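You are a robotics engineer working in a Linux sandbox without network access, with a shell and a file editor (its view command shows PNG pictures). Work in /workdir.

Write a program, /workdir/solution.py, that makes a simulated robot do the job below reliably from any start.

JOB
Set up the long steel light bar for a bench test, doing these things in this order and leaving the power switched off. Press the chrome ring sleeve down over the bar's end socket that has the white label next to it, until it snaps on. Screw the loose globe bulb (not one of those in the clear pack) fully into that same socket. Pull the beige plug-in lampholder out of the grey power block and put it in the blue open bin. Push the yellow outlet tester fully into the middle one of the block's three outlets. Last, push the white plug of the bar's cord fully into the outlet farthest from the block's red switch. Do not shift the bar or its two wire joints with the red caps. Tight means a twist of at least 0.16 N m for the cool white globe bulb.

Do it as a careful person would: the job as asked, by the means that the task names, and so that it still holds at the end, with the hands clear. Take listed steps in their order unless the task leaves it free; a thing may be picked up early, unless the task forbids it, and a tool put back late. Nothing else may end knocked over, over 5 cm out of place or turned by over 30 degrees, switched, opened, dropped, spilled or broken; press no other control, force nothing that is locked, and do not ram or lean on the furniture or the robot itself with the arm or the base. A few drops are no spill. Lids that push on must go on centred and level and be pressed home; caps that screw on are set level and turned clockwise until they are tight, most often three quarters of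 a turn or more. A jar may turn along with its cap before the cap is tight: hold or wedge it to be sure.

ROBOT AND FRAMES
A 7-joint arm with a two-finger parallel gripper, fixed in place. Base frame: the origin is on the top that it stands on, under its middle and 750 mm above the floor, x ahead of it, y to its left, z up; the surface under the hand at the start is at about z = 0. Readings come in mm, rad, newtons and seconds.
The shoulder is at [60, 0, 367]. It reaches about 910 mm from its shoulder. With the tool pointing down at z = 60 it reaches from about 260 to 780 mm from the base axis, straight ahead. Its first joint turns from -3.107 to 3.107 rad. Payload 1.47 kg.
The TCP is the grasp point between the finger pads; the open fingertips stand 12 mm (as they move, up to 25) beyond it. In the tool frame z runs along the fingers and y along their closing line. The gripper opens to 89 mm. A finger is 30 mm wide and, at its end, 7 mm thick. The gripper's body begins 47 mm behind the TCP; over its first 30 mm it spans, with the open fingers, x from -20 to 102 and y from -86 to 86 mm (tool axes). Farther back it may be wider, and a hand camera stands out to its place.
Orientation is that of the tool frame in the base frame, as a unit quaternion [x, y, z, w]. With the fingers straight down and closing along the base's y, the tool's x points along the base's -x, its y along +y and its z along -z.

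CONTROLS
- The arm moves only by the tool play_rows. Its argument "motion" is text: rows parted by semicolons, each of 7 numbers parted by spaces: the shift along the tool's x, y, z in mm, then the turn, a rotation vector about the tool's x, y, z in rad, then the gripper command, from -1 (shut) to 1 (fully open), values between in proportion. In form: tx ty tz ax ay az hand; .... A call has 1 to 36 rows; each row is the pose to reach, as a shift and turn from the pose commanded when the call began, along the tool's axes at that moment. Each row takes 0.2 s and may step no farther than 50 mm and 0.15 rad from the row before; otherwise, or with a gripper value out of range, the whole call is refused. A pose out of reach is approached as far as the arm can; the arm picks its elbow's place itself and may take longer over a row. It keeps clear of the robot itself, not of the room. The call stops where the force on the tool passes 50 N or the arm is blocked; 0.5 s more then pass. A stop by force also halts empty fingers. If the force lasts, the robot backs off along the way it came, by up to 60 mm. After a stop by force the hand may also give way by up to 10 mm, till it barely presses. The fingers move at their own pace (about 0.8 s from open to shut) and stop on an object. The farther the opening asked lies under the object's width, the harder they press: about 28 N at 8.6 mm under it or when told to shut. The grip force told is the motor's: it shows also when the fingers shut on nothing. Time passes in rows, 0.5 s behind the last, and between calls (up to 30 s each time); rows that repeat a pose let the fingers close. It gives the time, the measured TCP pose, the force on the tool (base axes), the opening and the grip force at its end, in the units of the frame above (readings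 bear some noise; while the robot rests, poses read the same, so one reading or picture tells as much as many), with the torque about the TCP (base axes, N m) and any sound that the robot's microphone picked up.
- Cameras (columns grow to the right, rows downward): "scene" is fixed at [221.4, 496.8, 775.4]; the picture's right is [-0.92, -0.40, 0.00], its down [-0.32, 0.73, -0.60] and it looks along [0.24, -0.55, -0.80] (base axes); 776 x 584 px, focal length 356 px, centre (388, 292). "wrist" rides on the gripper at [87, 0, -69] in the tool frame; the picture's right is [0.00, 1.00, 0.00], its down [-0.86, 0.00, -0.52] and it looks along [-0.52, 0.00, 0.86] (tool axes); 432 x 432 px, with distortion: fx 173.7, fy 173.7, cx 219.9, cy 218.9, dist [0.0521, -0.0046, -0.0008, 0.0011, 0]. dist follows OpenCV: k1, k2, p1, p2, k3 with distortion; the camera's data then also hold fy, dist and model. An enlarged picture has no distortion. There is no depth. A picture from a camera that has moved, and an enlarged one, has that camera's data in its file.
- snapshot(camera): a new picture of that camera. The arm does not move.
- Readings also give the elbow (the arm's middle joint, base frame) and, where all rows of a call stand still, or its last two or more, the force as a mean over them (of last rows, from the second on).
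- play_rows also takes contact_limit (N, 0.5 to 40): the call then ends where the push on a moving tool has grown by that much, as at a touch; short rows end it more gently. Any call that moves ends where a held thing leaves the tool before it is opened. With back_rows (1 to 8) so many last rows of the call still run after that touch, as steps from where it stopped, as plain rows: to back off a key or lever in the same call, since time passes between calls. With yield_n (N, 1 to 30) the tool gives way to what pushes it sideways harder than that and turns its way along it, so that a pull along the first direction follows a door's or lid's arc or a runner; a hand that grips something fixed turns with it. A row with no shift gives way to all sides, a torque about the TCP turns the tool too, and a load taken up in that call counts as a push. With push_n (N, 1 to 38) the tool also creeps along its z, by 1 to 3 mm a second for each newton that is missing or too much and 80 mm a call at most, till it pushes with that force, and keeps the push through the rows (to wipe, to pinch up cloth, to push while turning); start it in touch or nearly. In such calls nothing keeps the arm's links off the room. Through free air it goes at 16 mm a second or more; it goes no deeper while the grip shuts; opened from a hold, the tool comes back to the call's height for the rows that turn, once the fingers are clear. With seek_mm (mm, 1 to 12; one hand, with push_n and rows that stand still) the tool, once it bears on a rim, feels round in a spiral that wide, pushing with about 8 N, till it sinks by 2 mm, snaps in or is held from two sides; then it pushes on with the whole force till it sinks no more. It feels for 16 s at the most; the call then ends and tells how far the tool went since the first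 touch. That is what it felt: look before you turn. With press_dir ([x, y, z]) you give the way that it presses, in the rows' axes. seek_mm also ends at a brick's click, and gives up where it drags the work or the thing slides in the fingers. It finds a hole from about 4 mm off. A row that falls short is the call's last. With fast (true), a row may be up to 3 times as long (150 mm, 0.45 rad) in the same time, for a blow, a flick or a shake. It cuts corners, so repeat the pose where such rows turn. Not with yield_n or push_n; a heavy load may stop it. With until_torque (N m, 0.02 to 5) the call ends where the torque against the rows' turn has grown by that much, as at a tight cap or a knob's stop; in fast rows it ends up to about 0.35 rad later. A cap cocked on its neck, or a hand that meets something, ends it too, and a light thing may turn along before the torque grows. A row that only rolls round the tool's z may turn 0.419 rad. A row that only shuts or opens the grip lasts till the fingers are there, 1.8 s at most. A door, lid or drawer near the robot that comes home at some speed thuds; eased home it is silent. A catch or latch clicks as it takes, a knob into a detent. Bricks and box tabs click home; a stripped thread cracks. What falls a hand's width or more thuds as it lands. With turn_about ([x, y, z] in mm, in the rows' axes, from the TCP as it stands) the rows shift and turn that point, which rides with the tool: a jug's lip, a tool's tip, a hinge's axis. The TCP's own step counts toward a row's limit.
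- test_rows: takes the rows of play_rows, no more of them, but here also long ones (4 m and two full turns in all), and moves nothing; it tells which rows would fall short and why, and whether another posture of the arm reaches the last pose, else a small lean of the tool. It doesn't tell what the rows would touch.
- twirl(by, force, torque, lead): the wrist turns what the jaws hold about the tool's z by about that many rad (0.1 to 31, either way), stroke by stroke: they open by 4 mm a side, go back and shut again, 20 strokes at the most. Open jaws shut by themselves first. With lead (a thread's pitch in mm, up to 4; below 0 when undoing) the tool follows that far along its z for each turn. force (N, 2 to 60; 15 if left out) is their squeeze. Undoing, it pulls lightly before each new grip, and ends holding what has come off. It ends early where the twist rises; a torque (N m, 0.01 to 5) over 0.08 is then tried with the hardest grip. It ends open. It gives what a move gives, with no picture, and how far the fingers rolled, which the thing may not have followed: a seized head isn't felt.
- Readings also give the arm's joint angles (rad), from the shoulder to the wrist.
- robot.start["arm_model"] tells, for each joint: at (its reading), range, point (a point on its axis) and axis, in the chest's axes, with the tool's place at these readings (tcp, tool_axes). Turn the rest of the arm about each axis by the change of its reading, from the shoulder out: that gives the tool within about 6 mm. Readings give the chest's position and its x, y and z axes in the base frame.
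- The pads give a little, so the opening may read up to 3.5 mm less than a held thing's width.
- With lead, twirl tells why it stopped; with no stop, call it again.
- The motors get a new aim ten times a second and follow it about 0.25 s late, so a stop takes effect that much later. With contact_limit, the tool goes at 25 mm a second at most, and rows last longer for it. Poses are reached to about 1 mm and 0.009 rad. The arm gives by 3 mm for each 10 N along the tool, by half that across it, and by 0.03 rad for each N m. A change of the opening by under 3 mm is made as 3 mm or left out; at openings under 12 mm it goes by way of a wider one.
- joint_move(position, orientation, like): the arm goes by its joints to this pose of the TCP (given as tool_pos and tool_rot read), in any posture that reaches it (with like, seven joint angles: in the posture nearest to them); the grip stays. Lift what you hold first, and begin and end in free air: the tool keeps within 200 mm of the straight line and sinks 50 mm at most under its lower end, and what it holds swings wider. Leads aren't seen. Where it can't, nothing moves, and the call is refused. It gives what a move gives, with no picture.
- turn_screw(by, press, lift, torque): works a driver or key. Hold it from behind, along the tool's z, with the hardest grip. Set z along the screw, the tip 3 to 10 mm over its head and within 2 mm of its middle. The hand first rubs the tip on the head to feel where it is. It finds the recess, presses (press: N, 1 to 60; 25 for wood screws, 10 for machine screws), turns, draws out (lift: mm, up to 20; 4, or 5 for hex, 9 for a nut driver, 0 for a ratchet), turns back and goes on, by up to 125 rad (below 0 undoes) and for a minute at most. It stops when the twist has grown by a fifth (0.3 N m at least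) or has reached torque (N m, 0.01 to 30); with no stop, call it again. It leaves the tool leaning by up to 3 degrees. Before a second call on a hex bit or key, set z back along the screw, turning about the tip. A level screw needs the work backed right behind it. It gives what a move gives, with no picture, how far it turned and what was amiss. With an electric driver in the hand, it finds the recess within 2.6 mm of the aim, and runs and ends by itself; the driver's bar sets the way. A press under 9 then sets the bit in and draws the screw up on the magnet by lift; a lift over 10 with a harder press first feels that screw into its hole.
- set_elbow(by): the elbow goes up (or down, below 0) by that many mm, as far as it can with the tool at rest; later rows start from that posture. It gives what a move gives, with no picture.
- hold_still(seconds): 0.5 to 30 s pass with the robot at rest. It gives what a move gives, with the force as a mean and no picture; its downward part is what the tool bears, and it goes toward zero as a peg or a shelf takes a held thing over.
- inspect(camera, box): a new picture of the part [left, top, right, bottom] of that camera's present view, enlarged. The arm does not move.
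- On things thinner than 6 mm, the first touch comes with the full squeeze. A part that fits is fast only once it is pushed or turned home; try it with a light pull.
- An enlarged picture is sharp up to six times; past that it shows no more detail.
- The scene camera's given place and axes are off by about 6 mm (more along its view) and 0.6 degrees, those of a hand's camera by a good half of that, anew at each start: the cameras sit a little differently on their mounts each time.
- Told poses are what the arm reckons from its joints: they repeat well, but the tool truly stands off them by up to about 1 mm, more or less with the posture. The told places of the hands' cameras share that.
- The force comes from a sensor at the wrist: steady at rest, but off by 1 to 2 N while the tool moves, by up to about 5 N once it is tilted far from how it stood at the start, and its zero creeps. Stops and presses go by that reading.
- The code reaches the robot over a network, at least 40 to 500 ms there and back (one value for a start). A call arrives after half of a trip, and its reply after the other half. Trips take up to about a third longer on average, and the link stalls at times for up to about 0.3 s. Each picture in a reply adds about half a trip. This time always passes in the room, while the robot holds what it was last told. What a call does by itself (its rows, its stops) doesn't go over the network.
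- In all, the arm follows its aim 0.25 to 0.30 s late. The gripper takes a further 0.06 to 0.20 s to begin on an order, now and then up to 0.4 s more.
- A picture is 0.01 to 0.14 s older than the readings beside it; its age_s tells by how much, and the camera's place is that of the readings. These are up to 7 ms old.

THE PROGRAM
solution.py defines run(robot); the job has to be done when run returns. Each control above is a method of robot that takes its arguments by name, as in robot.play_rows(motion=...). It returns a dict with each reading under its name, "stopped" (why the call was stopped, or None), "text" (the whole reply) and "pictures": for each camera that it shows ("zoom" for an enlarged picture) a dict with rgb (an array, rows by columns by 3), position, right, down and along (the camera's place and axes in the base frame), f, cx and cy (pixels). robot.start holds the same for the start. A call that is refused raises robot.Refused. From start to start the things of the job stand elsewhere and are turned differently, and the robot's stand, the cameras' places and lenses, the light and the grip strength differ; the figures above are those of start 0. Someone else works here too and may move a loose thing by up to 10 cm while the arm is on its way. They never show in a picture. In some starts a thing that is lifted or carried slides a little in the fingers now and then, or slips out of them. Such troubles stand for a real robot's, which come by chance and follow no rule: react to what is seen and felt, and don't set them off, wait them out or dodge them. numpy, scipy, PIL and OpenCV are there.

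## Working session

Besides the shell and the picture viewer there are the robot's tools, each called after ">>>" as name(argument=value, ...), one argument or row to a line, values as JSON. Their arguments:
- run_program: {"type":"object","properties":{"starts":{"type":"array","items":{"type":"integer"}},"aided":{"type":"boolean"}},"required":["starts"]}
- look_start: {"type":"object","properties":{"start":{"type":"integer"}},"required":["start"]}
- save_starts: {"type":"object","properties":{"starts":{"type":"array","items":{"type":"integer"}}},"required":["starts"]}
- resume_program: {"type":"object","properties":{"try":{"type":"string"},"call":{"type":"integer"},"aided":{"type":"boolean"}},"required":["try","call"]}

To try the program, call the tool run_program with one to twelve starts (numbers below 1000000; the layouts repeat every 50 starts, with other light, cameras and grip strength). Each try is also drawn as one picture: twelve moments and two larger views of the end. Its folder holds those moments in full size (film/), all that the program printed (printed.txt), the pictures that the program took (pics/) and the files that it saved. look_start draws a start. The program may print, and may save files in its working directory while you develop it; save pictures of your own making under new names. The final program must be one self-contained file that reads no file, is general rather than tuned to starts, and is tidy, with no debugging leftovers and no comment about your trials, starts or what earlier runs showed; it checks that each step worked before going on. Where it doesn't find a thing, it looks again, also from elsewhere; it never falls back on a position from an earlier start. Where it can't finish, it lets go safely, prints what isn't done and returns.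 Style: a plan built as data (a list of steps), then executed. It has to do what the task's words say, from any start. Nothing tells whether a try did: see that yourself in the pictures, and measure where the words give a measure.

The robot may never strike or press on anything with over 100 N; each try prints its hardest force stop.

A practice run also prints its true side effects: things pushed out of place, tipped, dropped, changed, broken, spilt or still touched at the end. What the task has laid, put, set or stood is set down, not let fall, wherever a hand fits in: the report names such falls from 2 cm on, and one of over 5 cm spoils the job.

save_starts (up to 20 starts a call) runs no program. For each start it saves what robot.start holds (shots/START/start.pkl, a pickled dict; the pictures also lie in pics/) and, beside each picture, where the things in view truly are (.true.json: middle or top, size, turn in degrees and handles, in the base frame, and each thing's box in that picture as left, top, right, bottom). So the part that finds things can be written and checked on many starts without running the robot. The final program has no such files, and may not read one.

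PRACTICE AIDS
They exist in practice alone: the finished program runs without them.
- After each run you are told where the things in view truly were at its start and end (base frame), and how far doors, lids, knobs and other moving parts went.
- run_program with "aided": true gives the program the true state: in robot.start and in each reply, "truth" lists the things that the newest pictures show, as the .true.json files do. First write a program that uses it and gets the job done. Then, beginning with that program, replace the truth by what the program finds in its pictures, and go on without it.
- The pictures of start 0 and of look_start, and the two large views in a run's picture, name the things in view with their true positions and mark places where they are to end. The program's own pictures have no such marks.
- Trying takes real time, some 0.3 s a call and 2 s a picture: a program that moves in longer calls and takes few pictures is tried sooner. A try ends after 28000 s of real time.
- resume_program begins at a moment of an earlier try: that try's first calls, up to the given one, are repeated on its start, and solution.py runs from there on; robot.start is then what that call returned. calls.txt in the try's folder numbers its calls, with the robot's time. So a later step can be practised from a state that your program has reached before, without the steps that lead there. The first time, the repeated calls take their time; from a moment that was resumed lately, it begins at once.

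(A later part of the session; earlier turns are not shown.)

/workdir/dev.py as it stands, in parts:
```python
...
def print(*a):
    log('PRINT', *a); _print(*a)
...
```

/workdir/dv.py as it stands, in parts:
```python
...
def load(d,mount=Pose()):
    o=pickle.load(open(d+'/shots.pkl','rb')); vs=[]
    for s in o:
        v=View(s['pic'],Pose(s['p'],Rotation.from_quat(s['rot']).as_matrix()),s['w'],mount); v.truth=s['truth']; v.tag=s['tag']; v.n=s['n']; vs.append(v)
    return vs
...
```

```bash
cd /workdir && cat src/6_job.py
```

```text
# ---------------------------------------------------------------- the job

def tester_hold(angle, tips, roll=0.0, side=-1, penalty=0.0):
    """A hold of the tester; rolled by a quarter turn, it goes across its thinner way."""
    width = 27 if 45 < roll % 180 < 135 else 31
    return flat_hold(angle, side, tips, width, width + 22, roll, penalty)


def moving_holds(angle, tips, roll=0.0):
    """Holds of the tester from above, tilted by more or less."""
    return [tester_hold(angle + tilt, tips, roll + lean, side, abs(tilt) / 15 + abs(lean) / 4)
            for tilt in (0, 15, -15, 30, -30) for side in (1, -1) for lean in (0, 15, -15)]


def tight_holds(pose, axis):
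    """Holds from above, across one of its axes, for a tester that has fallen in among other things."""
    width, across, holds = (71, 31, 27)[axis], pose.R[:, axis], []
    middle = pose(TESTER.spot * (axis > 0))
    if abs(across[2]) < 0.7:
        for side, tilt, aside in grid((1, -1), (0, 20, -20), (0, 10, -10) + (20, -20, 28, -28) * (axis > 0)):
            R = axes_from(side * across, np.cross(side * across, -UP))[:, [0, 2, 1]] * (1, 1, -1)
            tool = Pose(middle + aside * R[:, 0], turn(across, tilt) @ R).backed(tip_length(width))
            holds.append(Hold(pose.inverse() @ tool, width, width + 8, 0.0, abs(tilt) / 20 + abs(aside) / 10))
    return holds


def plug_hold(side, pitch, roll):
    """A hold of the plug from above. Where it leans aside, the lower finger keeps close to the plug, off the cord."""
    height = abs(roll) / 7 + abs(pitch) / 4 - 5
    hold = flat_hold(pitch - 90, side, (0, height), 23, 31, roll, abs(roll) / 8 + abs(pitch) / 15 + (side < 0))
    return hold._replace(pose=hold.pose.moved((0, roll / 5, 0)))


def in_outlet(y, front, facing):
    """The pose, in the block's frame, of a thing whose point `front` is pushed home onto an outlet."""
    return Pose((0, y, 0), axes_from(np.array([facing, 0.0, 0.0]), -UP)) @ Pose(-np.array(front))


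SLEEVE_HOLDS = round_holds(11, 49.5, 66, tilts=(0, 10, 20, 30))
BULB_HOLDS = round_holds(5, 76.5, FULL_OPENING, squeeze=70)
LAMPHOLDER_HOLDS = round_holds(-11, 35, 52, tilts=(0, 10, -10, 20, -20, 30, -30))
SLEEVE_RUN_UP = 50.0
SLEEVE_FOLLOW_THROUGH = 25.0, 31.0      # of the first push, and of any further one
BULB_PITCH = 3.6
BULB_LEAST_TURN = 6.0       # rad; its thread is about twice as long
BULB_TWIST = 0.26           # N m; well over what counts as tight

# What goes into an outlet has to be taken aslant, and the tester from lying label down. For each way
# that such a thing may lie: the holds that bring it on, how it then lies (None: it is ready to
# go in), and holds that only move it to where the arm can reach those.
TESTER_TURNS = {
    LABEL_DOWN: ([tester_hold(29, (-4, -1.5))], None, moving_holds(-90, (-12, -3), 180)),
    ON_ITS_END: ([tester_hold(123, (-16, -1.5))], LABEL_DOWN, moving_holds(180, (-16, 0))),
    LEANING_BACK: ([tester_hold(133, (-14, -1.5))], LABEL_DOWN, moving_holds(195, (-16, 0))),
    LEANING_OVER: ([tester_hold(118, (-16, -1.5))], LABEL_DOWN, moving_holds(165, (-16, 0))),
    **{rest: ([tester_hold(-147, (-16, 1.5), roll)], ON_ITS_END, moving_holds(-90, (-12, -3), roll))
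       for rest, roll in ((LABEL_UP, 0), (ON_ONE_SIDE, -90), (ON_OTHER_SIDE, 90))},
}
PLUG_FROM_ABOVE = [plug_hold(*choice)
                   for choice in grid((1, -1), (0, 12, -12, 24, -24), (0, 7, -7, 14, -14, 19, -19))]
PLUG_ASLANT = flat_hold(-31, 1, (4.5, 9.5), 23, 34)
PLUG_TURNS = {PLUG.rests[0]: ([PLUG_ASLANT], None, PLUG_FROM_ABOVE)}

# seat: its pose when home, in the block's frame; lead: from where it is brought there; prongs: their length;
# back: how far its back lies behind its origin; opening: that of the fingers as they come down on its back.
Insert = namedtuple("Insert", "thing turns seat lead prongs back opening")
TESTER_INSERT = Insert(TESTER, TESTER_TURNS, in_outlet(0, (17.5, 0, -2.5), -1), (0, 0, HOVER), 18.5, 36, 0)
PLUG_INSERT = Insert(PLUG, PLUG_TURNS, in_outlet(OUTLET_PITCH, (9, 0, 0), 1), (110, 190, 35), 16, 25, 30)
OUTLET_TRIES = [(-0.6, 0.3), (3, 0), (-4, 0), (-1, 1.5), (1.5, -1.5), (-2, -1)]     # where to begin feeling for it

# The cord runs round the red caps and under their wires, so it has to be drawn out low and from slack.
# The crossing is given as (x, y, heading) in the bar's frame, the places to park from the table under the block.
PLUG_CROSSING = [(-148, 123, 34), (-80, 91, 74), (10, 81, 84), (90, 80, 70), (165, 72, 58)]
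PLUG_PARKS = [(230, 340), (200, 315), (250, 375), (165, 290), (200, 400)]
PLUG_LIFT = 25.0
CORD_WIDTH = 4.9
CORD_LEANS = 0, 18, -18, 33, -33
CAP_SHIFT = 20.0            # the red caps count as shifted from this distance on


class Job(Bench):
    """The steps of the job. Each raises Trouble unless it has seen or felt that it worked."""

    def __init__(self, robot):
        super().__init__(robot)
        self.follow_through = SLEEVE_FOLLOW_THROUGH[0]
        self.screwed = 0.0      # rad that the bulb has been turned by
        self.caps = None        # where the two red caps lay before the cord was touched

    # Getting to know the bench

    def survey(self):
        """Finds the block from high above."""
        views = []
        self.room.put("things", Pose(), (150, -900, 0), (900, 900, 130))
        self.room.put("shelf", Pose(), (400, -900, 640), (900, 250, 900))
        self.arm.line(self.arm.pose.raised(min(0.0, 260 - self.arm.pose.p[2])))
        sweep = [-50, 10, 65] if azimuth_of(self.arm.pose.p) < 10 else [65, 10, -50]
        for azimuth in [*sweep, 90, 40, -20, -80]:
            try:
                self.overlook(azimuth)
            except OutOfReach:
                continue
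            views.append(self.eye.wide())
            if len(views) >= 3 and (block := search_block(views)).score > 0.4:
                self.set_block(block.pose)
                return self.room.put("things", self.floor, (90, -420, 0), (320, 720, 100))
        raise Trouble("the power block is not to be found")

    def set_block(self, pose):
        self.block, self.floor = pose, standing(*pose.p[:2], 0, pose.yaw)
        for name, solid in FURNITURE.items():
            self.room.put(name, self.floor, *solid)
        self.note(LAMPHOLDER, LAMPHOLDER.rests[0].moved(self.floor([0, -OUTLET_PITCH, 0])))

    def set_bar(self, pose):
        self.bar = pose
        self.room.put("bar", pose, (-53, -23.5, -RIM_HEIGHT), (53, 460, 20 - RIM_HEIGHT))
        self.room.put("socket", pose, (-8, -8, -RIM_HEIGHT), (8, 8, -10), 10)
        self.room.put("other sockets", pose, (-10, 137, -RIM_HEIGHT), (10, 440, -10), 10)

    def by_bar(self, x, y, height=0.0):
        """A point given in the bar's frame, at a height over the table."""
        return self.bar([x, y, height - RIM_HEIGHT])

    def learn_mount(self):
        """Looks at the two free outlets from five sides, which fixes their place and the camera's mount."""
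        middle, views, poses = self.block([0, OUTLET_PITCH / 2, 0]), [], []
        for distance, slant, swing in (260, 20, 0), (190, 30, 70), (170, 10, 0), (190, 30, -70), (260, 35, 130):
            try:
                self.look_at(middle, distance, slant, swing)
            except OutOfReach:
                continue
            view = self.eye.zoom(middle, 60)
            match = fit(OUTLETS, [view], poses[-1] if poses else self.block, (12, 12, 2, 0, 0, 2), 1.5)[0]
            if match.score > 0.4:
                views.append(view), poses.append(match.pose)
        if len(views) < 3:
            raise Trouble("the outlets are not clearly seen")
        self.eye.mount, block = calibrate(OUTLETS, views, poses, BLOCK_TOP)
        self.set_block(block)

    def find_bar(self):
        """Finds the bar's labelled end from above, and makes sure of it from nearer by."""
        for _ in self.lookouts(self.floor([40, 480, 0]), RIM_HEIGHT):
            guess = search_bar(self.eye.wide(), self.on_bench)
            if guess.score > 0.25:
                for view in self.views_of(guess.pose([0, 50, 0]), 260, 130):
                    match = fit(BAR, [view], guess.pose, (10, 10, 0, 0, 0, 8), 2)[0]
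                    if match.score > 0.38:
                        return self.set_bar(match.pose)
        raise Trouble("the light bar is not to be found")

    def find_loose_things(self):
        """Finds what stands about, so that the hand can go low round it."""
        self.find(BIN, self.floor([200, -30, 0]))
        self.find(TESTER, self.floor([100, 150, 0]))
        self.find(BULB, self.by_bar(120, -120))
        self.room.remove("things")

    def find_socket(self):
        """The exact place of the labelled socket, from close above."""
        for view in self.views_of(self.bar.p, 190, 45):
            match = fit(SOCKET, [view], self.bar, (15, 15, 0, 0, 0, 0), 1.5)[0]
            if match.score > 0.3:
                return self.set_bar(match.pose)
        raise Trouble("the socket is not clearly seen")

    def fetch(self, thing, holds, near, then=lambda grasp: []):
        """Finds a thing and takes hold of it, following it if it is moved meanwhile."""
        for _ in range(4):
            self.find(thing, near)
            try:
                return self.pick(thing, holds, then)
            except Moved as trouble:
                print(f"Looking again: {trouble}.")
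                across = self.hold.pose.R[:, 1]
                holds = [hold._replace(penalty=hold.penalty + abs(hold.pose.R[:, 1] @ across)) for hold in holds]
        raise Trouble(f"the {thing.name} could not be taken")

    # The sleeve and the bulb

    def press_sleeve(self):
        arm = self.arm
        if self.stands_in(SLEEVE, Pose(self.bar.p + 2.5 * UP)):
            self.pick(SLEEVE, SLEEVE_HOLDS)
            self.lift()
        elif not self.load:
            self.find_socket()
            self.fetch(SLEEVE, SLEEVE_HOLDS, self.bar.p)
            self.lift()
        seat = self.carry([(0, pose) for pose in turned(Pose(self.bar.p + 2.5 * UP))], skip=["socket", "bar"])
        self.line_up(seat, 26)
        arm.listen()
        self.sink_into(seat, 1.5)
        if not arm.heard("snap"):
            # The snap takes more force than the fingers can keep up, so the push is a brisk one.
            over = arm.pose
            arm.line(over.raised(SLEEVE_RUN_UP), stride=10)
            self.check_hold()
            arm.nudge(-(SLEEVE_RUN_UP + self.follow_through) * UP, fast=True)
            self.follow_through = SLEEVE_FOLLOW_THROUGH[1]
            arm.line(over.raised(arm.pose.p[2] - over.p[2]), stride=10)     # undoes the bar's creep under the load
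        if not arm.heard("snap"):
            raise BadHold("the sleeve did not snap on")
        self.let_go()
        self.note(SLEEVE, seat)

    def set_bulb(self):
        if self.stands_in(BULB, Pose(self.bar.p + 40 * UP)):
            return
        if not self.load:
            self.find_socket()
            self.fetch(BULB, BULB_HOLDS, self.bar.p)
            self.lift()
        seat = self.carry([(0, pose) for pose in turned(Pose(self.bar.p + 44.5 * UP))])
        self.line_up(seat, 25)
        self.sink_into(seat, 2)
        self.arm.nudge(-UP)
        self.screw(min(2.5, 2.7 - self.arm.q[6]), 0.2, until_torque=0.1)
        self.let_go()

    def tighten_bulb(self):
        arm, backed_off = self.arm, False
        self.note(BULB, Pose(np.r_[self.bar.p[:2], self.places[BULB.name].p[2]]))
        grasps = turned(Pose(self.places[BULB.name].p + 5 * UP, pointing_down(0)))
        arm.grip(FULL_OPENING)
        grasp = arm.approach([(0, [taking(grasp)], grasp) for grasp in grasps], FULL_OPENING, [BULB.name])
        arm.line(grasp, stride=10, touch=5)
        for _ in range(12):
            if self.stroke(3.6) < BULB_TWIST:
                continue
            if self.screwed > BULB_LEAST_TURN or backed_off:
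                break
            backed_off = True       # tight so soon, it sits askew on the thread
            for _ in range(2):
                self.stroke(-max(0.5, min(3.6, self.screwed + 0.5)))
        else:
            raise Trouble("the bulb does not get tight")
        self.room.put(BULB.name, self.places[BULB.name], *BULB.bulk[:2], 46)    # the least push would shift the bar
        arm.line(arm.pose.raised(100), stride=25)

    def stroke(self, angle):
        """Takes a new grip on the bulb and turns it by so many rad, or till it is tight; gives the twist."""
        arm, bulb = self.arm, self.places[BULB.name]
        self.roll(-1.8 * np.sign(angle) - arm.q[6], 0.4)
        arm.settle(Pose(bulb.p + 5 * UP, pointing_down(arm.pose.yaw)))
        if arm.grip(70) < 73:
            raise Trouble("the bulb is not in the socket")
        idle, before = arm.moment[2], self.screwed
        if angle > 0:
            arm.nudge(-0.8 * UP)
            stopped = self.screw(angle, 0.12, until_torque=0.1)
            while stopped and arm.q[6] < 2.8 and abs(arm.moment[2] - idle) < BULB_TWIST:
                self.screw(0.05, 0.05)
        else:
            self.screw(angle, 0.12)
        self.note(BULB, bulb.raised((before - self.screwed) * BULB_PITCH / (2 * np.pi)))
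        twist = abs(arm.moment[2] - idle)
        arm.grip(FULL_OPENING)
        return twist

    def roll(self, angle, stride, lead=0.0, **options):
        """Turns the tool about its own axis by so many rad, going down a thread of this lead."""
        angles = np.linspace(0, angle, int(abs(angle) / stride - 1e-6) + 2)[1:]
        return self.arm.play([(0, 0, a * lead / (2 * np.pi), 0, 0, a) for a in angles], **options)

    def screw(self, angle, stride, **options):
        """Turns the bulb down its thread; tells whether that was stopped."""
        before = self.arm.q[6]
        stopped = self.roll(angle, stride, BULB_PITCH, **options)
        self.screwed += self.arm.q[6] - before
        return stopped

    # The lampholder

    def bin_lampholder(self):
        arm = self.arm
        place = self.find(BIN, self.floor([200, -30, 0]))
        if not self.load:
            self.pull_lampholder()
        tools = [(abs(aside) / 20, Pose(place.p - 25 * UP, pointing_down(place.yaw + flip + aside)))
                 for flip in (0, 180) for aside in (0, 15, -15)]
        seat = self.carry([(cost, tool @ self.held) for cost, tool in tools], skip=[BIN.name])
        if self.eye.zoom(place.p, 115).share_within(BLUE, place(grid((-60, 60), (-88, 88), (-75, 0)))) < 0.86:
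            raise Trouble("the bin has moved")
        arm.line(self.tool_for(seat).raised(20), stride=10, touch=4)
        if self.touch_down(seat, beyond=20) > 20:
            raise Trouble("the lampholder met the bin's rim")
        self.let_go()

    def pull_lampholder(self):
        arm, place = self.arm, self.places[LAMPHOLDER.name]
        self.pick(LAMPHOLDER, LAMPHOLDER_HOLDS)
        arm.listen()
        arm.line(arm.pose.raised(40), stride=20)
        if not arm.heard("pop"):
            self.let_go()
            self.note(LAMPHOLDER, place)
            raise Trouble("the lampholder did not come out")
< truncated lines 303-385 >
...own(self.block.yaw + azimuth, tilt)).backed(tip_length(0))
                if insert.opening == 0:
                    tool = tool.moved(15 * np.sign(tool.R[2, 0]) * tool.R[:, 0] * (tilt != 0))
                if insert.opening == 0 or azimuth % 180:
                    play = tool.moved(-15 * level(azimuth_of(tool.p)))
                    options.append((abs(tilt) / 16, [[tool.raised(70), tool, play]], tool))
            arm.grip(insert.opening)
            tool = arm.approach(options, insert.opening, [insert.thing.name])
            arm.settle(tool.raised(70))
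            arm.line(tool.raised(clearance), stride=10, touch=4)
            arm.grip(0)
            if arm.line(tool.raised(-3), stride=2, touch=3):
                arm.press(37)
                if not arm.heard("snap") and not arm.reply["stopped"]:
                    arm.add_load(0.6)
                arm.add_load(-1)
            else:
                self.forget(insert.thing)
            arm.grip(insert.opening)
            arm.line(tool.raised(70), stride=15)
        if not arm.heard("snap"):
            raise Trouble(f"the {insert.thing.name} did not snap in")
        self.note(insert.thing, seat)
        arm.listen()

    # The cord

    def cap_corners(self):
        """The near and the far corner of what the two red caps cover, in the bar's frame; the caps may touch."""
        point = self.by_bar(-78, 204, 8)
        for view in self.views_of(point, 280, 130, slant=0):
            if caps := view.patch_points(RED, point, 110)[:2]:
                corners = np.percentile(self.bar.local(np.vstack(caps))[:, :2], (3, 97), axis=0)
                if norm(corners[1] - corners[0]) > 32:      # more than one cap's length
                    return corners
        raise Trouble("the red caps are not to be seen")

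    def note_caps(self):
        self.caps = self.cap_corners()

    def cap_shifts(self):
        """How the near and the far cap have shifted, in the bar's frame."""
        if self.caps is None:
            raise Trouble("it is not known where the red caps lay")
        return self.cap_corners() - self.caps

    def check_caps(self):
        shift = norm(self.cap_shifts(), axis=1).max()
        if shift > CAP_SHIFT:
            raise Trouble(f"a red cap is seen {shift:.0f} mm from its place")

    def lay(self, rest, next_holds=()):
        """The plug is towed to its place: its cord, if lifted, would lift the wires and their caps."""
        if self.load is not PLUG:
            return super().lay(rest, next_holds)

        def retaking(pose):
            return [taking(pose @ standing(0, 0, yaw=spring) @ PLUG_ASLANT.pose) for spring in (0, -10, -20)]

        def towing(pose):
            round_bulb = self.by_bar(160, -20, PLUG_LIFT) + self.tool_for(pose).p - pose.p * (1, 1, 0)
            return curve(arm.pose, [round_bulb] * int(along > 0), self.tool_for(pose).raised(PLUG_LIFT))

        arm, (across, along, _) = self.arm, self.bar.local(self.arm.pose.p)
        if along > 0 and across < 50:       # not yet over the bar, it has no slack
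            return self.leave_plug()
        parks = [(i / 3 + abs(aside) / 40, self.floor @ standing(x, y, yaw=90 + aside) @ rest)
                 for i, (x, y) in enumerate(PLUG_PARKS) for aside in (0, 10, -10, 20, -20, 40, -40)]
        parks = [(cost + self.wear(pose), pose) for cost, pose in parks]
        try:
            options = [(cost, [[arm.pose, *towing(pose), *leaving(self.tool_for(pose))[1:]], *retaking(pose)], pose)
                       for cost, pose in parks]
            pose = arm.choose(options, self.hold.opening)[0]
            self.tow(towing(pose))
        except OutOfReach:
            pose = self.carry(parks, retaking)
        self.set_down(pose)

    def free_plug(self):
        """Where the robot's stand leaves no room to grasp the plug, draws it away with the fingertips on its top."""
        arm = self.arm
        for _ in range(3):
            top = self.find(PLUG, self.by_bar(*PLUG_CROSSING[0][:2])).p + 8 * UP
            lack = 82 - self.room.gap_to("stand", top)
            if lack < 14:
                return
            tools = [(abs(tilt) / 15, Pose(top, pointing_down(azimuth, tilt)).backed(tip_length(0)))
                     for azimuth, tilt in grid(range(0, 360, 30), (0, 10, -10, 20, -20))]
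            arm.grip(0)
            tool = arm.approach([(cost, [[tool.raised(HOVER), tool]], tool) for cost, tool in tools], 0, [PLUG.name])
            arm.line(tool.raised(12), stride=15)
            arm.line(tool.raised(-3), stride=2, touch=3)
            arm.line(arm.pose.moved(lack * level(azimuth_of(top)) - UP), stride=4)
            arm.line(arm.pose.raised(HOVER), stride=15)
        raise Trouble("the plug stays close to the robot's stand")

    def cross_bar(self):
        """Takes the plug low over the bar, to the side from which the cord can be drawn out."""
        def clearance(tool):
            beside_stand = self.room.gap_to("stand", tool(hand_points(31))).min()
            return min(arm.hand_gap(tool, 31, [PLUG.name]), 7) + min(beside_stand, 15)

        @lru_cache(maxsize=None)
        def passing(x, y, heading):
            return max((arm.leant(self.by_bar(x, y + aside, 33), pointing_down(self.bar.yaw + heading))
                        for aside in range(0, 21, 4)), key=clearance)

        def crossing(grasp):
            flip = 180 * (grasp.R[:, 0] @ self.places[PLUG.name].R[:, 0] < 0)
            ahead = [stop for stop in PLUG_CROSSING[:-1] if stop[0] > self.bar.local(grasp.p)[0] + 20]
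            return [passing(x, y, heading + flip) for x, y, heading in [*ahead, PLUG_CROSSING[-1]]]

        arm, higher = self.arm, 12 if self.load else 0      # after being held up on the way
        if not self.load:
            self.fetch(PLUG, PLUG_FROM_ABOVE, self.by_bar(*PLUG_CROSSING[0][:2]), crossing)
        self.lift(higher or PLUG_LIFT)
        self.tow([stop.raised(higher) for stop in crossing(arm.pose)])
        self.leave_plug()

    def leave_plug(self):
        carried = self.arm.pose @ self.held
        self.set_down(Pose(np.r_[carried.p[:2], PLUG.rests[0].p[2]], carried.R))

    def pay_out(self, far):
        """Carries cord out beyond the red caps till its loop lies at y = far, so that the plug draws on slack."""
        reached, carried = 0.0, False
        for _ in range(5):
            before, reached = reached, self.loop_end()
            lack = far - reached
            if lack < 18 or carried and reached < before + 8:       # far enough, or as far as it will go
                return
            options = [way for strand in self.strands() for way in self.cord_ways(strand, min(90 + 1.3 * lack, 230))]
            carried = self.carry_cord(*self.arm.approach(options, 36))
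        raise Trouble("the cord does not stay out")

    def strands(self, slant=0):
        """Places to take the outer strand of the cord's loop, which runs about this far aslant of the bar."""
        middle = self.by_bar(-245, 115)
        self.look_at(middle, 280, slant=0)
        view = self.eye.zoom(middle, 140)
        guesses = [Pose(self.by_bar(-255, y), self.bar.R @ turn(UP, slant)) for y in range(40, 215, 25)]
        matches = [fit(CORD, [view], guess, (110, 0, 0, 0, 0, 50), 2, axes=self.bar.R)[0] for guess in guesses]
        return [pose for pose, score in matches if score > 0.42 and self.room.gap_to("stand", pose.p) > 25]

    def loop_end(self):
        """How far along the bar the cord's loop reaches."""
        middle = self.by_bar(-145, 320)
        guess = Pose(middle, self.bar.R @ turn(UP, 90))
        for view in self.views_of(middle, 280, 140, slant=0):
            strand = fit(CORD, [view], guess, (0, 130, 0, 0, 0, 50), 2, axes=self.bar.R)[0]
            if strand.score > 0.35:
                return self.bar.local(strand.pose.p)[1]
        raise Trouble("the cord's loop is not clearly seen")

    def cord_ways(self, strand, wanted):
        """Options for taking the cord at a place and carrying it about the wanted distance along its loop."""
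        arm, options, (x, y, _) = self.arm, [], self.bar.local(strand.p)
        for flip, lean, end_y in grid((0, 180), CORD_LEANS, (290, 270, 250, 230)):
            R = pointing_down(strand.yaw + 90 + flip)
            grasp = arm.leant(strand.p, R, R[:, 1], lean)
            stops = [(min(max(x + 20, 0.5 * x - 115), -190), (y + end_y) / 2, 88), (0.45 * x - 78, end_y, 72)]
            way = [arm.leant(self.by_bar(x, y, 32), pointing_down(self.bar.yaw + heading + flip))
                   for x, y, heading in stops]
            way.append(way[-1].raised(-24))
            cost = (abs(np.hypot(stops[1][0] - x, end_y - y) - wanted) + 290 - end_y) / 30 + abs(lean) / 12
            options.append((cost, [[grasp.raised(80), grasp, *way, way[-1].raised(100)]], (grasp, way)))
        return options

    def carry_cord(self, grasp, way):
        """Takes the cord and lays it down at the end of a way; tells whether it stayed in the fingers."""
        arm = self.arm
        arm.grip(36)
        arm.line(grasp.raised(15), stride=20)
        arm.line(grasp.raised(-6), stride=2, touch=3)
        arm.nudge(0.7 * UP)
        arm.grip(0)
        for pose in [arm.pose.raised(20), *way]:
            if abs(arm.width - CORD_WIDTH) > 2.5 or arm.line(pose, stride=15):
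                break
        carried = arm.pose.is_like(way[-1])
        arm.grip(36)
        arm.line(arm.pose.raised(100), stride=25)
        return carried

    def draw_cord(self):
        """Draws the slack through under the wires by taking the plug halfway to the block."""
        if not self.load:
            self.fetch(PLUG, PLUG_FROM_ABOVE, self.by_bar(*PLUG_CROSSING[-1][:2]))
            self.lift(PLUG_LIFT)
        self.lay(PLUG.rests[0])

    def ease_cord(self):
        """The paid-out loop bends the cord's end against the near red cap, so it is eased back, a little at a time."""
        for _ in range(4):
            near, far = self.cap_shifts()[:, 1]
            excess = near + min(far, 0)     # once the loop bears on the far cap, that one gives way as well
            if excess < 5:
                return
            distance = min(4 * excess, 40)
            options = [way for strand in self.strands(slant=30) for way in self.easing_ways(strand, distance)]
            self.carry_cord(*self.arm.approach(options, 36))

    def easing_ways(self, strand, distance):
        """Options for taking the cord at a place and pushing it toward its end, or more toward the bar."""
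        arm, options = self.arm, []
        for flip, lean, veer in grid((0, 180), CORD_LEANS, (0, 20, 40)):
            R, shift = pointing_down(strand.yaw + 90 + flip), distance * level(self.bar.yaw - 50 + veer)
            grasp = arm.leant(strand.p, R, R[:, 1], lean)
            end = arm.leant(strand.p + shift, turn(UP, -veer / 3) @ R, R[:, 1], lean)
            way = [end.raised(10), end.raised(3)]
            cost = abs(self.bar.local(strand.p)[1] - 115) / 30 + abs(lean) / 12 + veer / 15
            options.append((cost, [[grasp.raised(80), grasp, *way, end.raised(100)]], (grasp, way)))
        return options

    # Ending, and getting out of trouble

    def stand_clear(self):
        self.arm.grip(60)
        self.overlook(0)

    def recover(self, afresh):
        """After trouble: brings the hand up; to begin afresh, lays down what it holds."""
        arm = self.arm
        del arm.refused[:-2]
        if not self.still_held():
            arm.line(arm.pose.raised(max(0.0, 170 - arm.pose.p[2])), stride=15)
            return
        carried = (arm.pose @ self.held).p
        low = self.load is PLUG and self.room.gap_to("block", carried) > 60
        arm.line(arm.pose.raised(max(0.0, (8 + PLUG_LIFT if low else 110) - carried[2])), stride=10)
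        if self.load is TESTER or afresh and self.load is not LAMPHOLDER:
            self.lay(rest_of(self.load, self.places[self.load.name]))

    def give_up(self):
        """Sets down what the hand holds, at worst right where it is, and lifts the hand."""
        with suppress(Trouble):
            if self.still_held():
                self.lay(rest_of(self.load, self.places[self.load.name]))
        with suppress(Trouble):
            if self.still_held():
                self.arm.line(self.arm.pose.raised(-self.arm.pose.p[2]), stride=10, touch=3)
                self.let_go()
        with suppress(Trouble):
            self.recover(False)


# needed: whether the plan has to end when the step fails.
Step = namedtuple("Step", "title action tries needed", defaults=[True])


def build_plan(job):
    return [
        Step("find the power block", job.survey, 2),
        Step("measure the outlets", job.learn_mount, 2),
        Step("find the light bar", job.find_bar, 2),
        Step("find the bin, the tester and the bulb", job.find_loose_things, 2),
        Step("press the sleeve onto the labelled socket", job.press_sleeve, 8),
        Step("set the bulb in that socket", job.set_bulb, 6),
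        Step("screw the bulb tight", job.tighten_bulb, 3),
        Step("move the lampholder from the block to the bin", job.bin_lampholder, 6),
        Step("push the tester into the middle outlet", partial(job.plug_in, TESTER_INSERT), 8),
        Step("note where the red caps lie", job.note_caps, 2, needed=False),
        Step("make room round the plug", job.free_plug, 2, needed=False),
        Step("bring the plug across the bar", job.cross_bar, 5),
        Step("pay out slack cord", partial(job.pay_out, 350), 3, needed=False),
        Step("draw the cord halfway", job.draw_cord, 5),
        Step("pay out more cord", partial(job.pay_out, 385), 3, needed=False),
        Step("push the plug into the outlet farthest from the switch", partial(job.plug_in, PLUG_INSERT), 8),
        Step("ease the slack cord back", job.ease_cord, 2, needed=False),
        Step("leave the red caps where they were", job.check_caps, 2, needed=False),
        Step("take the hand away", job.stand_clear, 2, needed=False),
    ]


def carry_out(job, step):
    """Does a step, with its further tries; tells whether it is done."""
    for attempt in range(step.tries):
        try:
            step.action()
            return True
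        except Trouble as trouble:
            print(f"While trying to {step.title}: {trouble}.")
            afresh = isinstance(trouble, BadHold) or attempt % 3 == 2
        try:
            job.recover(afresh)
        except Trouble as trouble:
            print(f"While clearing up: {trouble}.")
    return False


def run(robot):
    job, undone = Job(robot), []
    plan = build_plan(job)
    for index, step in enumerate(plan):
        if carry_out(job, step):
            continue
        if step.needed:
            job.give_up()
            undone += plan[index:]
            break
        undone.append(step)
    print("Not done: " + "; ".join(step.title for step in undone) if undone else "The job is done.")
```

```bash
cd /workdir && cat t58.py; cat t54.py; cat sm.sh; cat t55.py; cat tophook2.py; ls runs | tail -30
```

```text
from off import *
import sys,re
for r in sorted(sum([glob.glob('runs/'+a+'*') for a in sys.argv[1:]],[])):
    S=pickle.load(open(r+'/states.pkl','rb')); b=S[max(S)]['job']['bar']; bar=Pose(b[1],b[2])
    L=open(r+'/log.txt').read().split('STEP 16')[1].split('STEP 17')[0].split('\n'); out=[]; st=[]; pos=[]
    for l in L:
        if 'caps seen' in l: v=np.array(l.split('[')[1][:-1].split(),float); out.append('(n %.0f f %.0f)'%(v[1],v[3])); st=[]
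        m=re.search(r'SEE CORD (\S+) \[(.*?)\] yaw (\S+)',l)
        if m and float(m[1])>0.42: p=bar.local(np.array(m[2].split(),float)); st.append((p[0],p[1],float(m[3])-bar.yaw))
        if 'carry_cord>grip' in l:
            pos.append(bar.local(np.array(re.search(r'\[(.*?)\]',l)[1].split(),float))[:2])
            if len(pos)==3:
                s=min(st,key=lambda s:norm(s[:2]-pos[1])); out.append('low y%.0f x%.0f; at %.0f,%.0f slant %.0f by %s'%(st[0][1],st[0][0],*s,(pos[2]-pos[1]).round().astype(int))); pos=[]
    print(r[5:].replace('_start',':'),' '.join(out))
from off import *
import re,sys
for r in sorted(sum([glob.glob('runs/'+a+'*') for a in sys.argv[1:]],[])):
    L=open(r+'/log.txt').read().split('\n')
    step=None; out={}; ends={}; bar=None
    try:
        S=pickle.load(open(r+'/states.pkl','rb')); b=S[max(S)]['job']['bar']; bar=Pose(b[1],b[2])
    except Exception: pass
    for i,l in enumerate(L):
        if l.startswith('STEP'): step=int(l.split()[1])
        m=re.search(r'CAPS black \[(.*?)\].*white \[(.*?)\]',l)
        if m:
            v='%s/%s'%(m.group(1).replace(' ',''),m.group(2).replace(' ',''))
            o=out.setdefault(step,[])
            if not o or o[-1]!=v: o.append(v)
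        if 'loop_end>views_of>zoom' in l:
            m=[x for x in L[i+1:i+3] if 'SEE CORD' in x]
            if m: ends.setdefault(step,[]).append(int(bar.local(np.array(re.search(r'\[(.*?)\]',m[0]).group(1).split(),float))[1]))
    print(r[5:], ' | '.join('%d: %s%s'%(k,' '.join(v),ends.get(k,'')) for k,v in out.items() if k not in (10,11,13)))
#!/bin/bash
# sm.sh RUNPREFIX : one block per start
for d in /workdir/runs/$1*; do
  echo "== $(basename $d) calls $(grep -c '^#' $d/log.txt) t$(grep -oE ' t[0-9]+ ' $d/log.txt | tail -1 | tr -d ' t') $(grep CPU $d/log.txt | cut -c1-8) $(grep 'NOTE scr' $d/log.txt | cut -c6-) refused $(grep -c REFUSED $d/log.txt) | $(grep CAPS $d/log.txt | tail -1 | cut -c9-)"
  grep PRINT $d/log.txt | sed -E 's/PRINT (While trying to )?//' | cut -c1-${W:-140} | uniq -c | sed 's/^ *1 /  /'
done
import pickle,sys,glob,cv2,numpy as np,lib,re
from dv import *
ims=[]
for a in sys.argv[1:]:
  for d in sorted(glob.glob('runs/'+a+'*')):
    o=pickle.load(open(d+'/shots.pkl','rb'))
    S=pickle.load(open(d+'/states.pkl','rb')); b=S[max(S)]['job']['bar']; bar=Pose(b[1],b[2])
    for i,s in enumerate(o):
        if not s['tag'].endswith('top>wide'): continue
        v=View(s['pic'],Pose(s['p'],Rotation.from_quat(s['rot']).as_matrix()),s['w'],Pose(*s.get('mount',())))
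        k=1.5; X,Y=np.meshgrid(np.arange(-420,100,k),np.arange(480,-130,-k))
        P=bar(np.stack([X,Y,X*0-lib.RIM_HEIGHT+3],-1)); px=v.project(P).astype(np.float32)
        im=cv2.remap(np.ascontiguousarray(gam(s['pic']['rgb'])[...,::-1]),px[...,0],px[...,1],cv2.INTER_CUBIC)
        for x in range(-400,101,100): cv2.line(im,(int((x+420)/k),0),(int((x+420)/k),999),(0,120,0),1); cv2.putText(im,str(x),(int((x+420)/k),im.shape[0]-3),0,.35,(0,255,0))
        for y in range(-100,481,100): cv2.line(im,(0,int((480-y)/k)),(999,int((480-y)/k)),(0,120,0),1); cv2.putText(im,str(y),(0,int((480-y)/k)),0,.35,(0,255,0))
        t={x['name']:x['centre'] for x in s['truth'] or [] if 'splice' in x['name'] and 'centre' in x}
        off=(S[max(S)]['job']['block'][1][:2]/5).round()*5-[240,-245]
        lab=' '.join('%s%s'%(n[0],(np.array(c[:2])-off-dict(b=(187,412),w=(173,385))[n[0]]).astype(int).tolist()) for n,c in sorted(t.items()))
        cv2.putText(im,'%s:%d %s'%(d[5:8],i,lab),(3,14),0,.45,(0,255,255)); ims.append(im)
n=5
while len(ims)%n and len(ims)>n: ims.append(ims[0]*0)
cv2.imwrite('v/s.png',np.vstack([np.hstack(ims[i:i+n]) for i in range(0,len(ims),n)]))
def top(job):
    job.arm.grip(88); p = job.by_bar(-170, 200)
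    job.go([(abs(a) / 20 + (460 - d) / 40, job.eye.pose_to_see(p, d, job.bar.yaw + 180 + a, 0)) for a in (0, 20, -20, -40, -60, -90) for d in (460, 420, 380)]); job.eye.wide()
_cc = _Job.carry_cord
def _cc2(self, *a):
    r = _cc(self, *a); top(self); return r
_Job.carry_cord = _cc2
_c1 = carry_out
def carry_out(job, step):
    i = [s.title for s in _plan(job)].index(step.title)
    if i == FIRST: top(job)
    r = _c1(job, step)
    if FIRST <= i <= LAST and step.title.startswith(('bring the plug', 'draw', 'push the plug')): top(job)
    return r
088_start256
088_start257
088_start259
088_start266
088_start267
088_start272
088_start277
088_start281
089_start281
090_start253
091_start253
092_start253
093_start253
094_start253
095_start300
095_start304
095_start307
095_start310
095_start312
095_start316
095_start319
095_start324
095_start326
095_start331
096_start331
097_start352
097_start357
097_start367
097_start381
097_start407
```

```bash
cd /workdir && python t58.py 095 097; python t54.py 095 097 | cut -c1-260
```

```text
095:300 (n 10 f -1) low y115 x-196; at -216,140 slant 34 by [ 26 -30] (n 8 f -3) low y90 x-180; at -219,140 slant 44 by [ 22 -27] (n 5 f -4)
095:304 (n 7 f -7)
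095:307 (n 14 f 1) (n 13 f 0)
095:310 (n 8 f -7)
095:312 (n 10 f -4) low y40 x-320; at -323,65 slant 7 by [0 0] (n 10 f -4) low y140 x-187; at -228,165 slant 31 by [ 22 -26] (n 2 f -8)
095:316 (n 12 f -4) low y90 x-191; at -250,140 slant 57 by [ 25 -32] (n 8 f -4) low y65 x-171; at -269,140 slant 47 by [ 21 -25] (n 4 f -5)
095:319 (n 13 f 1) low y90 x-180; at -230,140 slant 47 by [ 26 -31] (n 11 f 1) low y90 x-187; at -244,140 slant 53 by [ 26 -30] (n 4 f 1)
095:324 (n 12 f -1) low y90 x-169; at -197,115 slant 41 by [ 25 -30] (n 10 f -0) low y90 x-186; at -212,115 slant 51 by [ 25 -32] (n 7 f -1) low y65 x-165; at -243,115 slant 57 by [ 16 -21] (n 3 f -2)
095:326 (n 13 f 1) low y115 x-195; at -215,140 slant 38 by [ 27 -30] (n 12 f 1) low y90 x-174; at -220,140 slant 48 by [ 25 -31] (n 6 f 1) low y65 x-155; at -244,140 slant 50 by [ 15 -19] (n 3 f -0)
095:331 (n 14 f 1) low y65 x-168; at -261,165 slant 48 by [ 26 -31] (n 14 f 1) (n 13 f 1)
097:352 (n 13 f 0) low y140 x-186; at -237,165 slant 38 by [ 23 -27] (n 11 f 0) low y115 x-207; at -207,115 slant 41 by [ 23 -28] (n -16 f -26)
097:357 (n 11 f -0) low y65 x-169; at -268,190 slant 23 by [ 25 -30] (n 8 f -2) low y65 x-167; at -260,190 slant 2 by [ 17 -19] (n 8 f -2) low y65 x-176; at -270,190 slant -5 by [ 14 -17] (n 6 f -3)
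097:367 (n 11 f -2) low y140 x-236; at -236,140 slant 29 by [ 23 -27] (n -6 f -15)
097:381 (n 15 f 1) low y115 x-204; at -271,190 slant 27 by [ 26 -32] (n 12 f 0) low y90 x-295; at -251,165 slant 23 by [ 25 -28] (n 8 f -0) low y90 x-202; at -247,190 slant -6 by [ 21 -26] (n 8 f -3) low y65 x-138; at -241,165 slant -23 by [ 14 -16]
097:407 (n 13 f 1) low y65 x-137; at -285,190 slant 38 by [ 27 -31] (n 12 f 1) low y65 x-138; at -273,165 slant 31 by [ 26 -30] (n 8 f 0) low y65 x-139; at -266,190 slant -18 by [ 21 -23] (n 6 f -1) low y65 x-136; at -265,140 slant 3 by [ 14 -17]
095_start300 9: 1,1/0,0 | 12: 0,0/1,0[227, 327, 366] | 14: 0,0/1,0 1,0/4,9 1,-1/4,10[258, 346, 430] | 16: 1,-2/4,11 1,-2/2,9 0,-2/3,5 | 17: 0,-2/3,5
095_start304 9: 1,1/0,0 | 12: 2,4/2,4 3,6/2,5[232, 322, 357] | 14: 2,3/2,6 2,3/3,9 3,2/4,17 2,2/2,17[233, 317, 355, 354] | 16: -3,-7/-3,7 | 17: -3,-7/-3,7
095_start307 9: 1,1/0,0 | 12: 1,4/2,3[234, 305, 345] | 14: 1,4/2,3 1,4/2,6 2,3/4,12 2,3/4,14[260, 304, 354, 414] | 16: 2,2/4,14 | 17: 2,2/4,14
095_start310 9: 1,1/0,0 | 16: 1,-5/1,8 | 17: 1,-5/1,8
095_start312 9: 2,1/0,0 | 12: 2,2/3,2 2,3/3,2 2,3/3,5[234, 322, 362] | 14: 2,2/3,5 2,2/4,9 3,0/4,12 3,0/5,14[241, 309, 354, 344] | 16: 0,-5/1,10 -3,-9/0,3 | 17: -3,-9/0,3
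095_start316 9: 1,1/0,0 | 12: 4,5/4,4 4,7/4,5[229, 334] | 14: 4,7/4,5 4,6/4,6 4,6/5,10 4,3/6,14[243, 313, 343, 385] | 16: 4,-1/4,12 3,0/3,9 2,-1/3,4 | 17: 2,-1/3,4
095_start319 9: 1,1/0,0 | 12: 3,4/4,5 3,6/4,5[228, 318, 358] | 14: 3,6/4,6 3,6/4,10 3,3/5,13[246, 318, 404] | 16: 3,1/4,13 2,1/4,11 2,1/3,5 | 17: 2,1/3,5
095_start324 9: 1,1/0,0 | 12: 2,5/3,5 2,6/2,7[228, 332] | 14: 2,2/3,7 1,2/3,9 2,2/4,12 2,2/4,13[229, 306, 358, 421] | 16: 2,1/4,13 1,1/3,10 1,1/3,7 0,1/2,3 | 17: 0,1/2,3
095_start326 9: 1,1/0,0 | 12: 3,4/4,4[230, 331, 361] | 14: 3,4/4,4 4,4/4,6 4,3/6,10 5,2/7,13[266, 311, 360, 436] | 16: 5,1/6,14 4,2/6,13 4,2/6,7 4,2/5,4 | 17: 4,2/5,4
095_start331 9: 0,1/0,1 | 12: 0,4/2,4[230, 296, 340] | 14: 0,4/2,4 0,4/2,7 0,4/3,12 1,3/3,15[251, 298, 349, 407] | 16: 1,3/3,15 1,4/2,14 | 17: 1,4/2,14
097_start352 9: 1,1/0,0 | 12: 0,3/2,3[227, 317, 368] | 14: 0,3/2,7 1,3/3,11 1,2/3,14 1,3/2,15[242, 295, 336, 327] | 16: 0,0/1,14 -1,0/0,12 -13,-24/-5,-16 | 17: -13,-24/-5,-16
097_start357 9: 1,1/0,0 | 12: 0,1/1,1[234, 327, 360] | 14: 0,1/1,1 0,1/2,3 1,1/4,9 1,0/3,12[257, 304, 365, 375] | 16: 1,-1/3,12 0,-2/1,8 0,-3/1,6 | 17: 0,-3/1,6
097_start367 9: 1,1/0,0 | 12: 2,3/3,3 3,5/3,4 3,5/3,6[232, 324, 356] | 14: 2,2/3,6 2,2/4,8 3,1/4,12 3,1/4,14[233, 309, 363, 355] | 16: 1,-2/2,12 -8,-14/-2,-5 | 17: -8,-14/-2,-5
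097_start381 9: 1,1/0,0 | 16: 5,1/4,16 4,1/3,13 4,1/3,9 1,-1/3,8 | 17: 1,-1/3,8
097_start407 9: 1,1/0,0 | 12: 2,3/3,3[236, 306, 346] | 14: 2,3/3,3 2,3/3,5 2,3/5,11 2,2/5,14[259, 305, 358, 421] | 16: 3,2/4,14 2,2/3,12 2,3/4,9 2,2/3,7 | 17: 1,2/3,5
```

```bash
cd /workdir && cat sp.py; python - <<'E'
import pickle
for r in ('097_start352','097_start367'):
    o=pickle.load(open('runs/'+r+'/shots.pkl','rb'))
    print(r,[(i,s['tag']) for i,s in enumerate(o)][-9:])
E
```

```text
import pickle,sys,glob,cv2,numpy as np,lib
from dv import *
# sp.py RUNGLOB idx|all cols size [raw]
d=sys.argv[1]; ds=(glob.glob('runs/'+d) or sorted(glob.glob('runs/'+d+'*'))) if d!='-' else [sorted(glob.glob('runs/*'))[-1]]
cols=int(sys.argv[3]); sz=int(sys.argv[4]) if len(sys.argv)>4 else 432
ims=[]
for d in ds:
    o=pickle.load(open(d+'/shots.pkl','rb'))
    a=sys.argv[2]
    idx=range(len(o)) if a=='all' else range(*[int(v) for v in a.split(':')]) if a[0].isdigit() and ':' in a else [int(i) for i in a.split(',')] if a[-1].isdigit() else [i for i,s in enumerate(o) if re.search(a,s['tag'])]
    for i in idx:
        if i>=len(o): continue
        s=o[i]; v=View(s['pic'],Pose(s['p'],Rotation.from_quat(s['rot']).as_matrix()),s['w'],Pose(*s.get('mount',())))
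        items=[(getattr(getattr(lib,n),'outline',getattr(lib,n)),Pose(p,R)) for n,p,R,sc in s.get('fits',[])[:2]] if len(sys.argv)<6 else []
        if s['pic']['rgb'].shape[0]!=s['pic']['rgb'].shape[1]: im=cv2.resize(np.ascontiguousarray(gam(s['pic']['rgb'])[...,::-1]),(sz*4//3,sz),interpolation=cv2.INTER_AREA)
        else: im=overlay(v,items,sz,False)
        cv2.putText(im,'%s:%d %s'%(d.split('start')[1],i,' '.join('%.2f'%f[3] for f in s.get('fits',[])[:2])),(3,14),0,.5,(0,255,255)); ims.append(im)
sheet(ims,cols)
097_start352 [(68, 'plug_in>make_ready>take_up>pick>track>zoom'), (69, 'plug_in>start_in_outlet>line_up>follow_slide>zoom'), (70, 'ease_cord>_cs2>cap_shifts>cap_corners>views_of>zoom'), (71, 'ease_cord>strands>zoom'), (72, 'ease_cord>_cs2>cap_shifts>cap_corners>views_of>zoom'), (73, 'ease_cord>strands>zoom'), (74, 'ease_cord>_cs2>cap_shifts>cap_corners>views_of>zoom'), (75, 'check_caps>_cs2>cap_shifts>cap_corners>views_of>zoom'), (76, 'check_caps>_cs2>cap_shifts>cap_corners>views_of>zoom')]
097_start367 [(65, 'pay_out>loop_end>views_of>zoom'), (66, 'plug_in>make_ready>find>examine>zoom'), (67, 'plug_in>make_ready>take_up>pick>track>zoom'), (68, 'plug_in>make_ready>take_up>pick>track>zoom'), (69, 'plug_in>start_in_outlet>line_up>follow_slide>zoom'), (70, 'ease_cord>_cs2>cap_shifts>cap_corners>views_of>zoom'), (71, 'ease_cord>strands>zoom'), (72, 'ease_cord>_cs2>cap_shifts>cap_corners>views_of>zoom'), (73, 'check_caps>_cs2>cap_shifts>cap_corners>views_of>zoom')]
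```

```bash
cd /workdir && python sp.py 097_start352 70:75 3 480 raw && cp v/s.png v/a.png && python sp.py 097_start367 70:73 3 480 raw && python - <<'E'
import cv2,numpy as np
a=cv2.imread('v/a.png');b=cv2.imread('v/s.png')
cv2.imwrite('v/s.png',np.vstack([a,b]))
E
```

```text
(no output)
```

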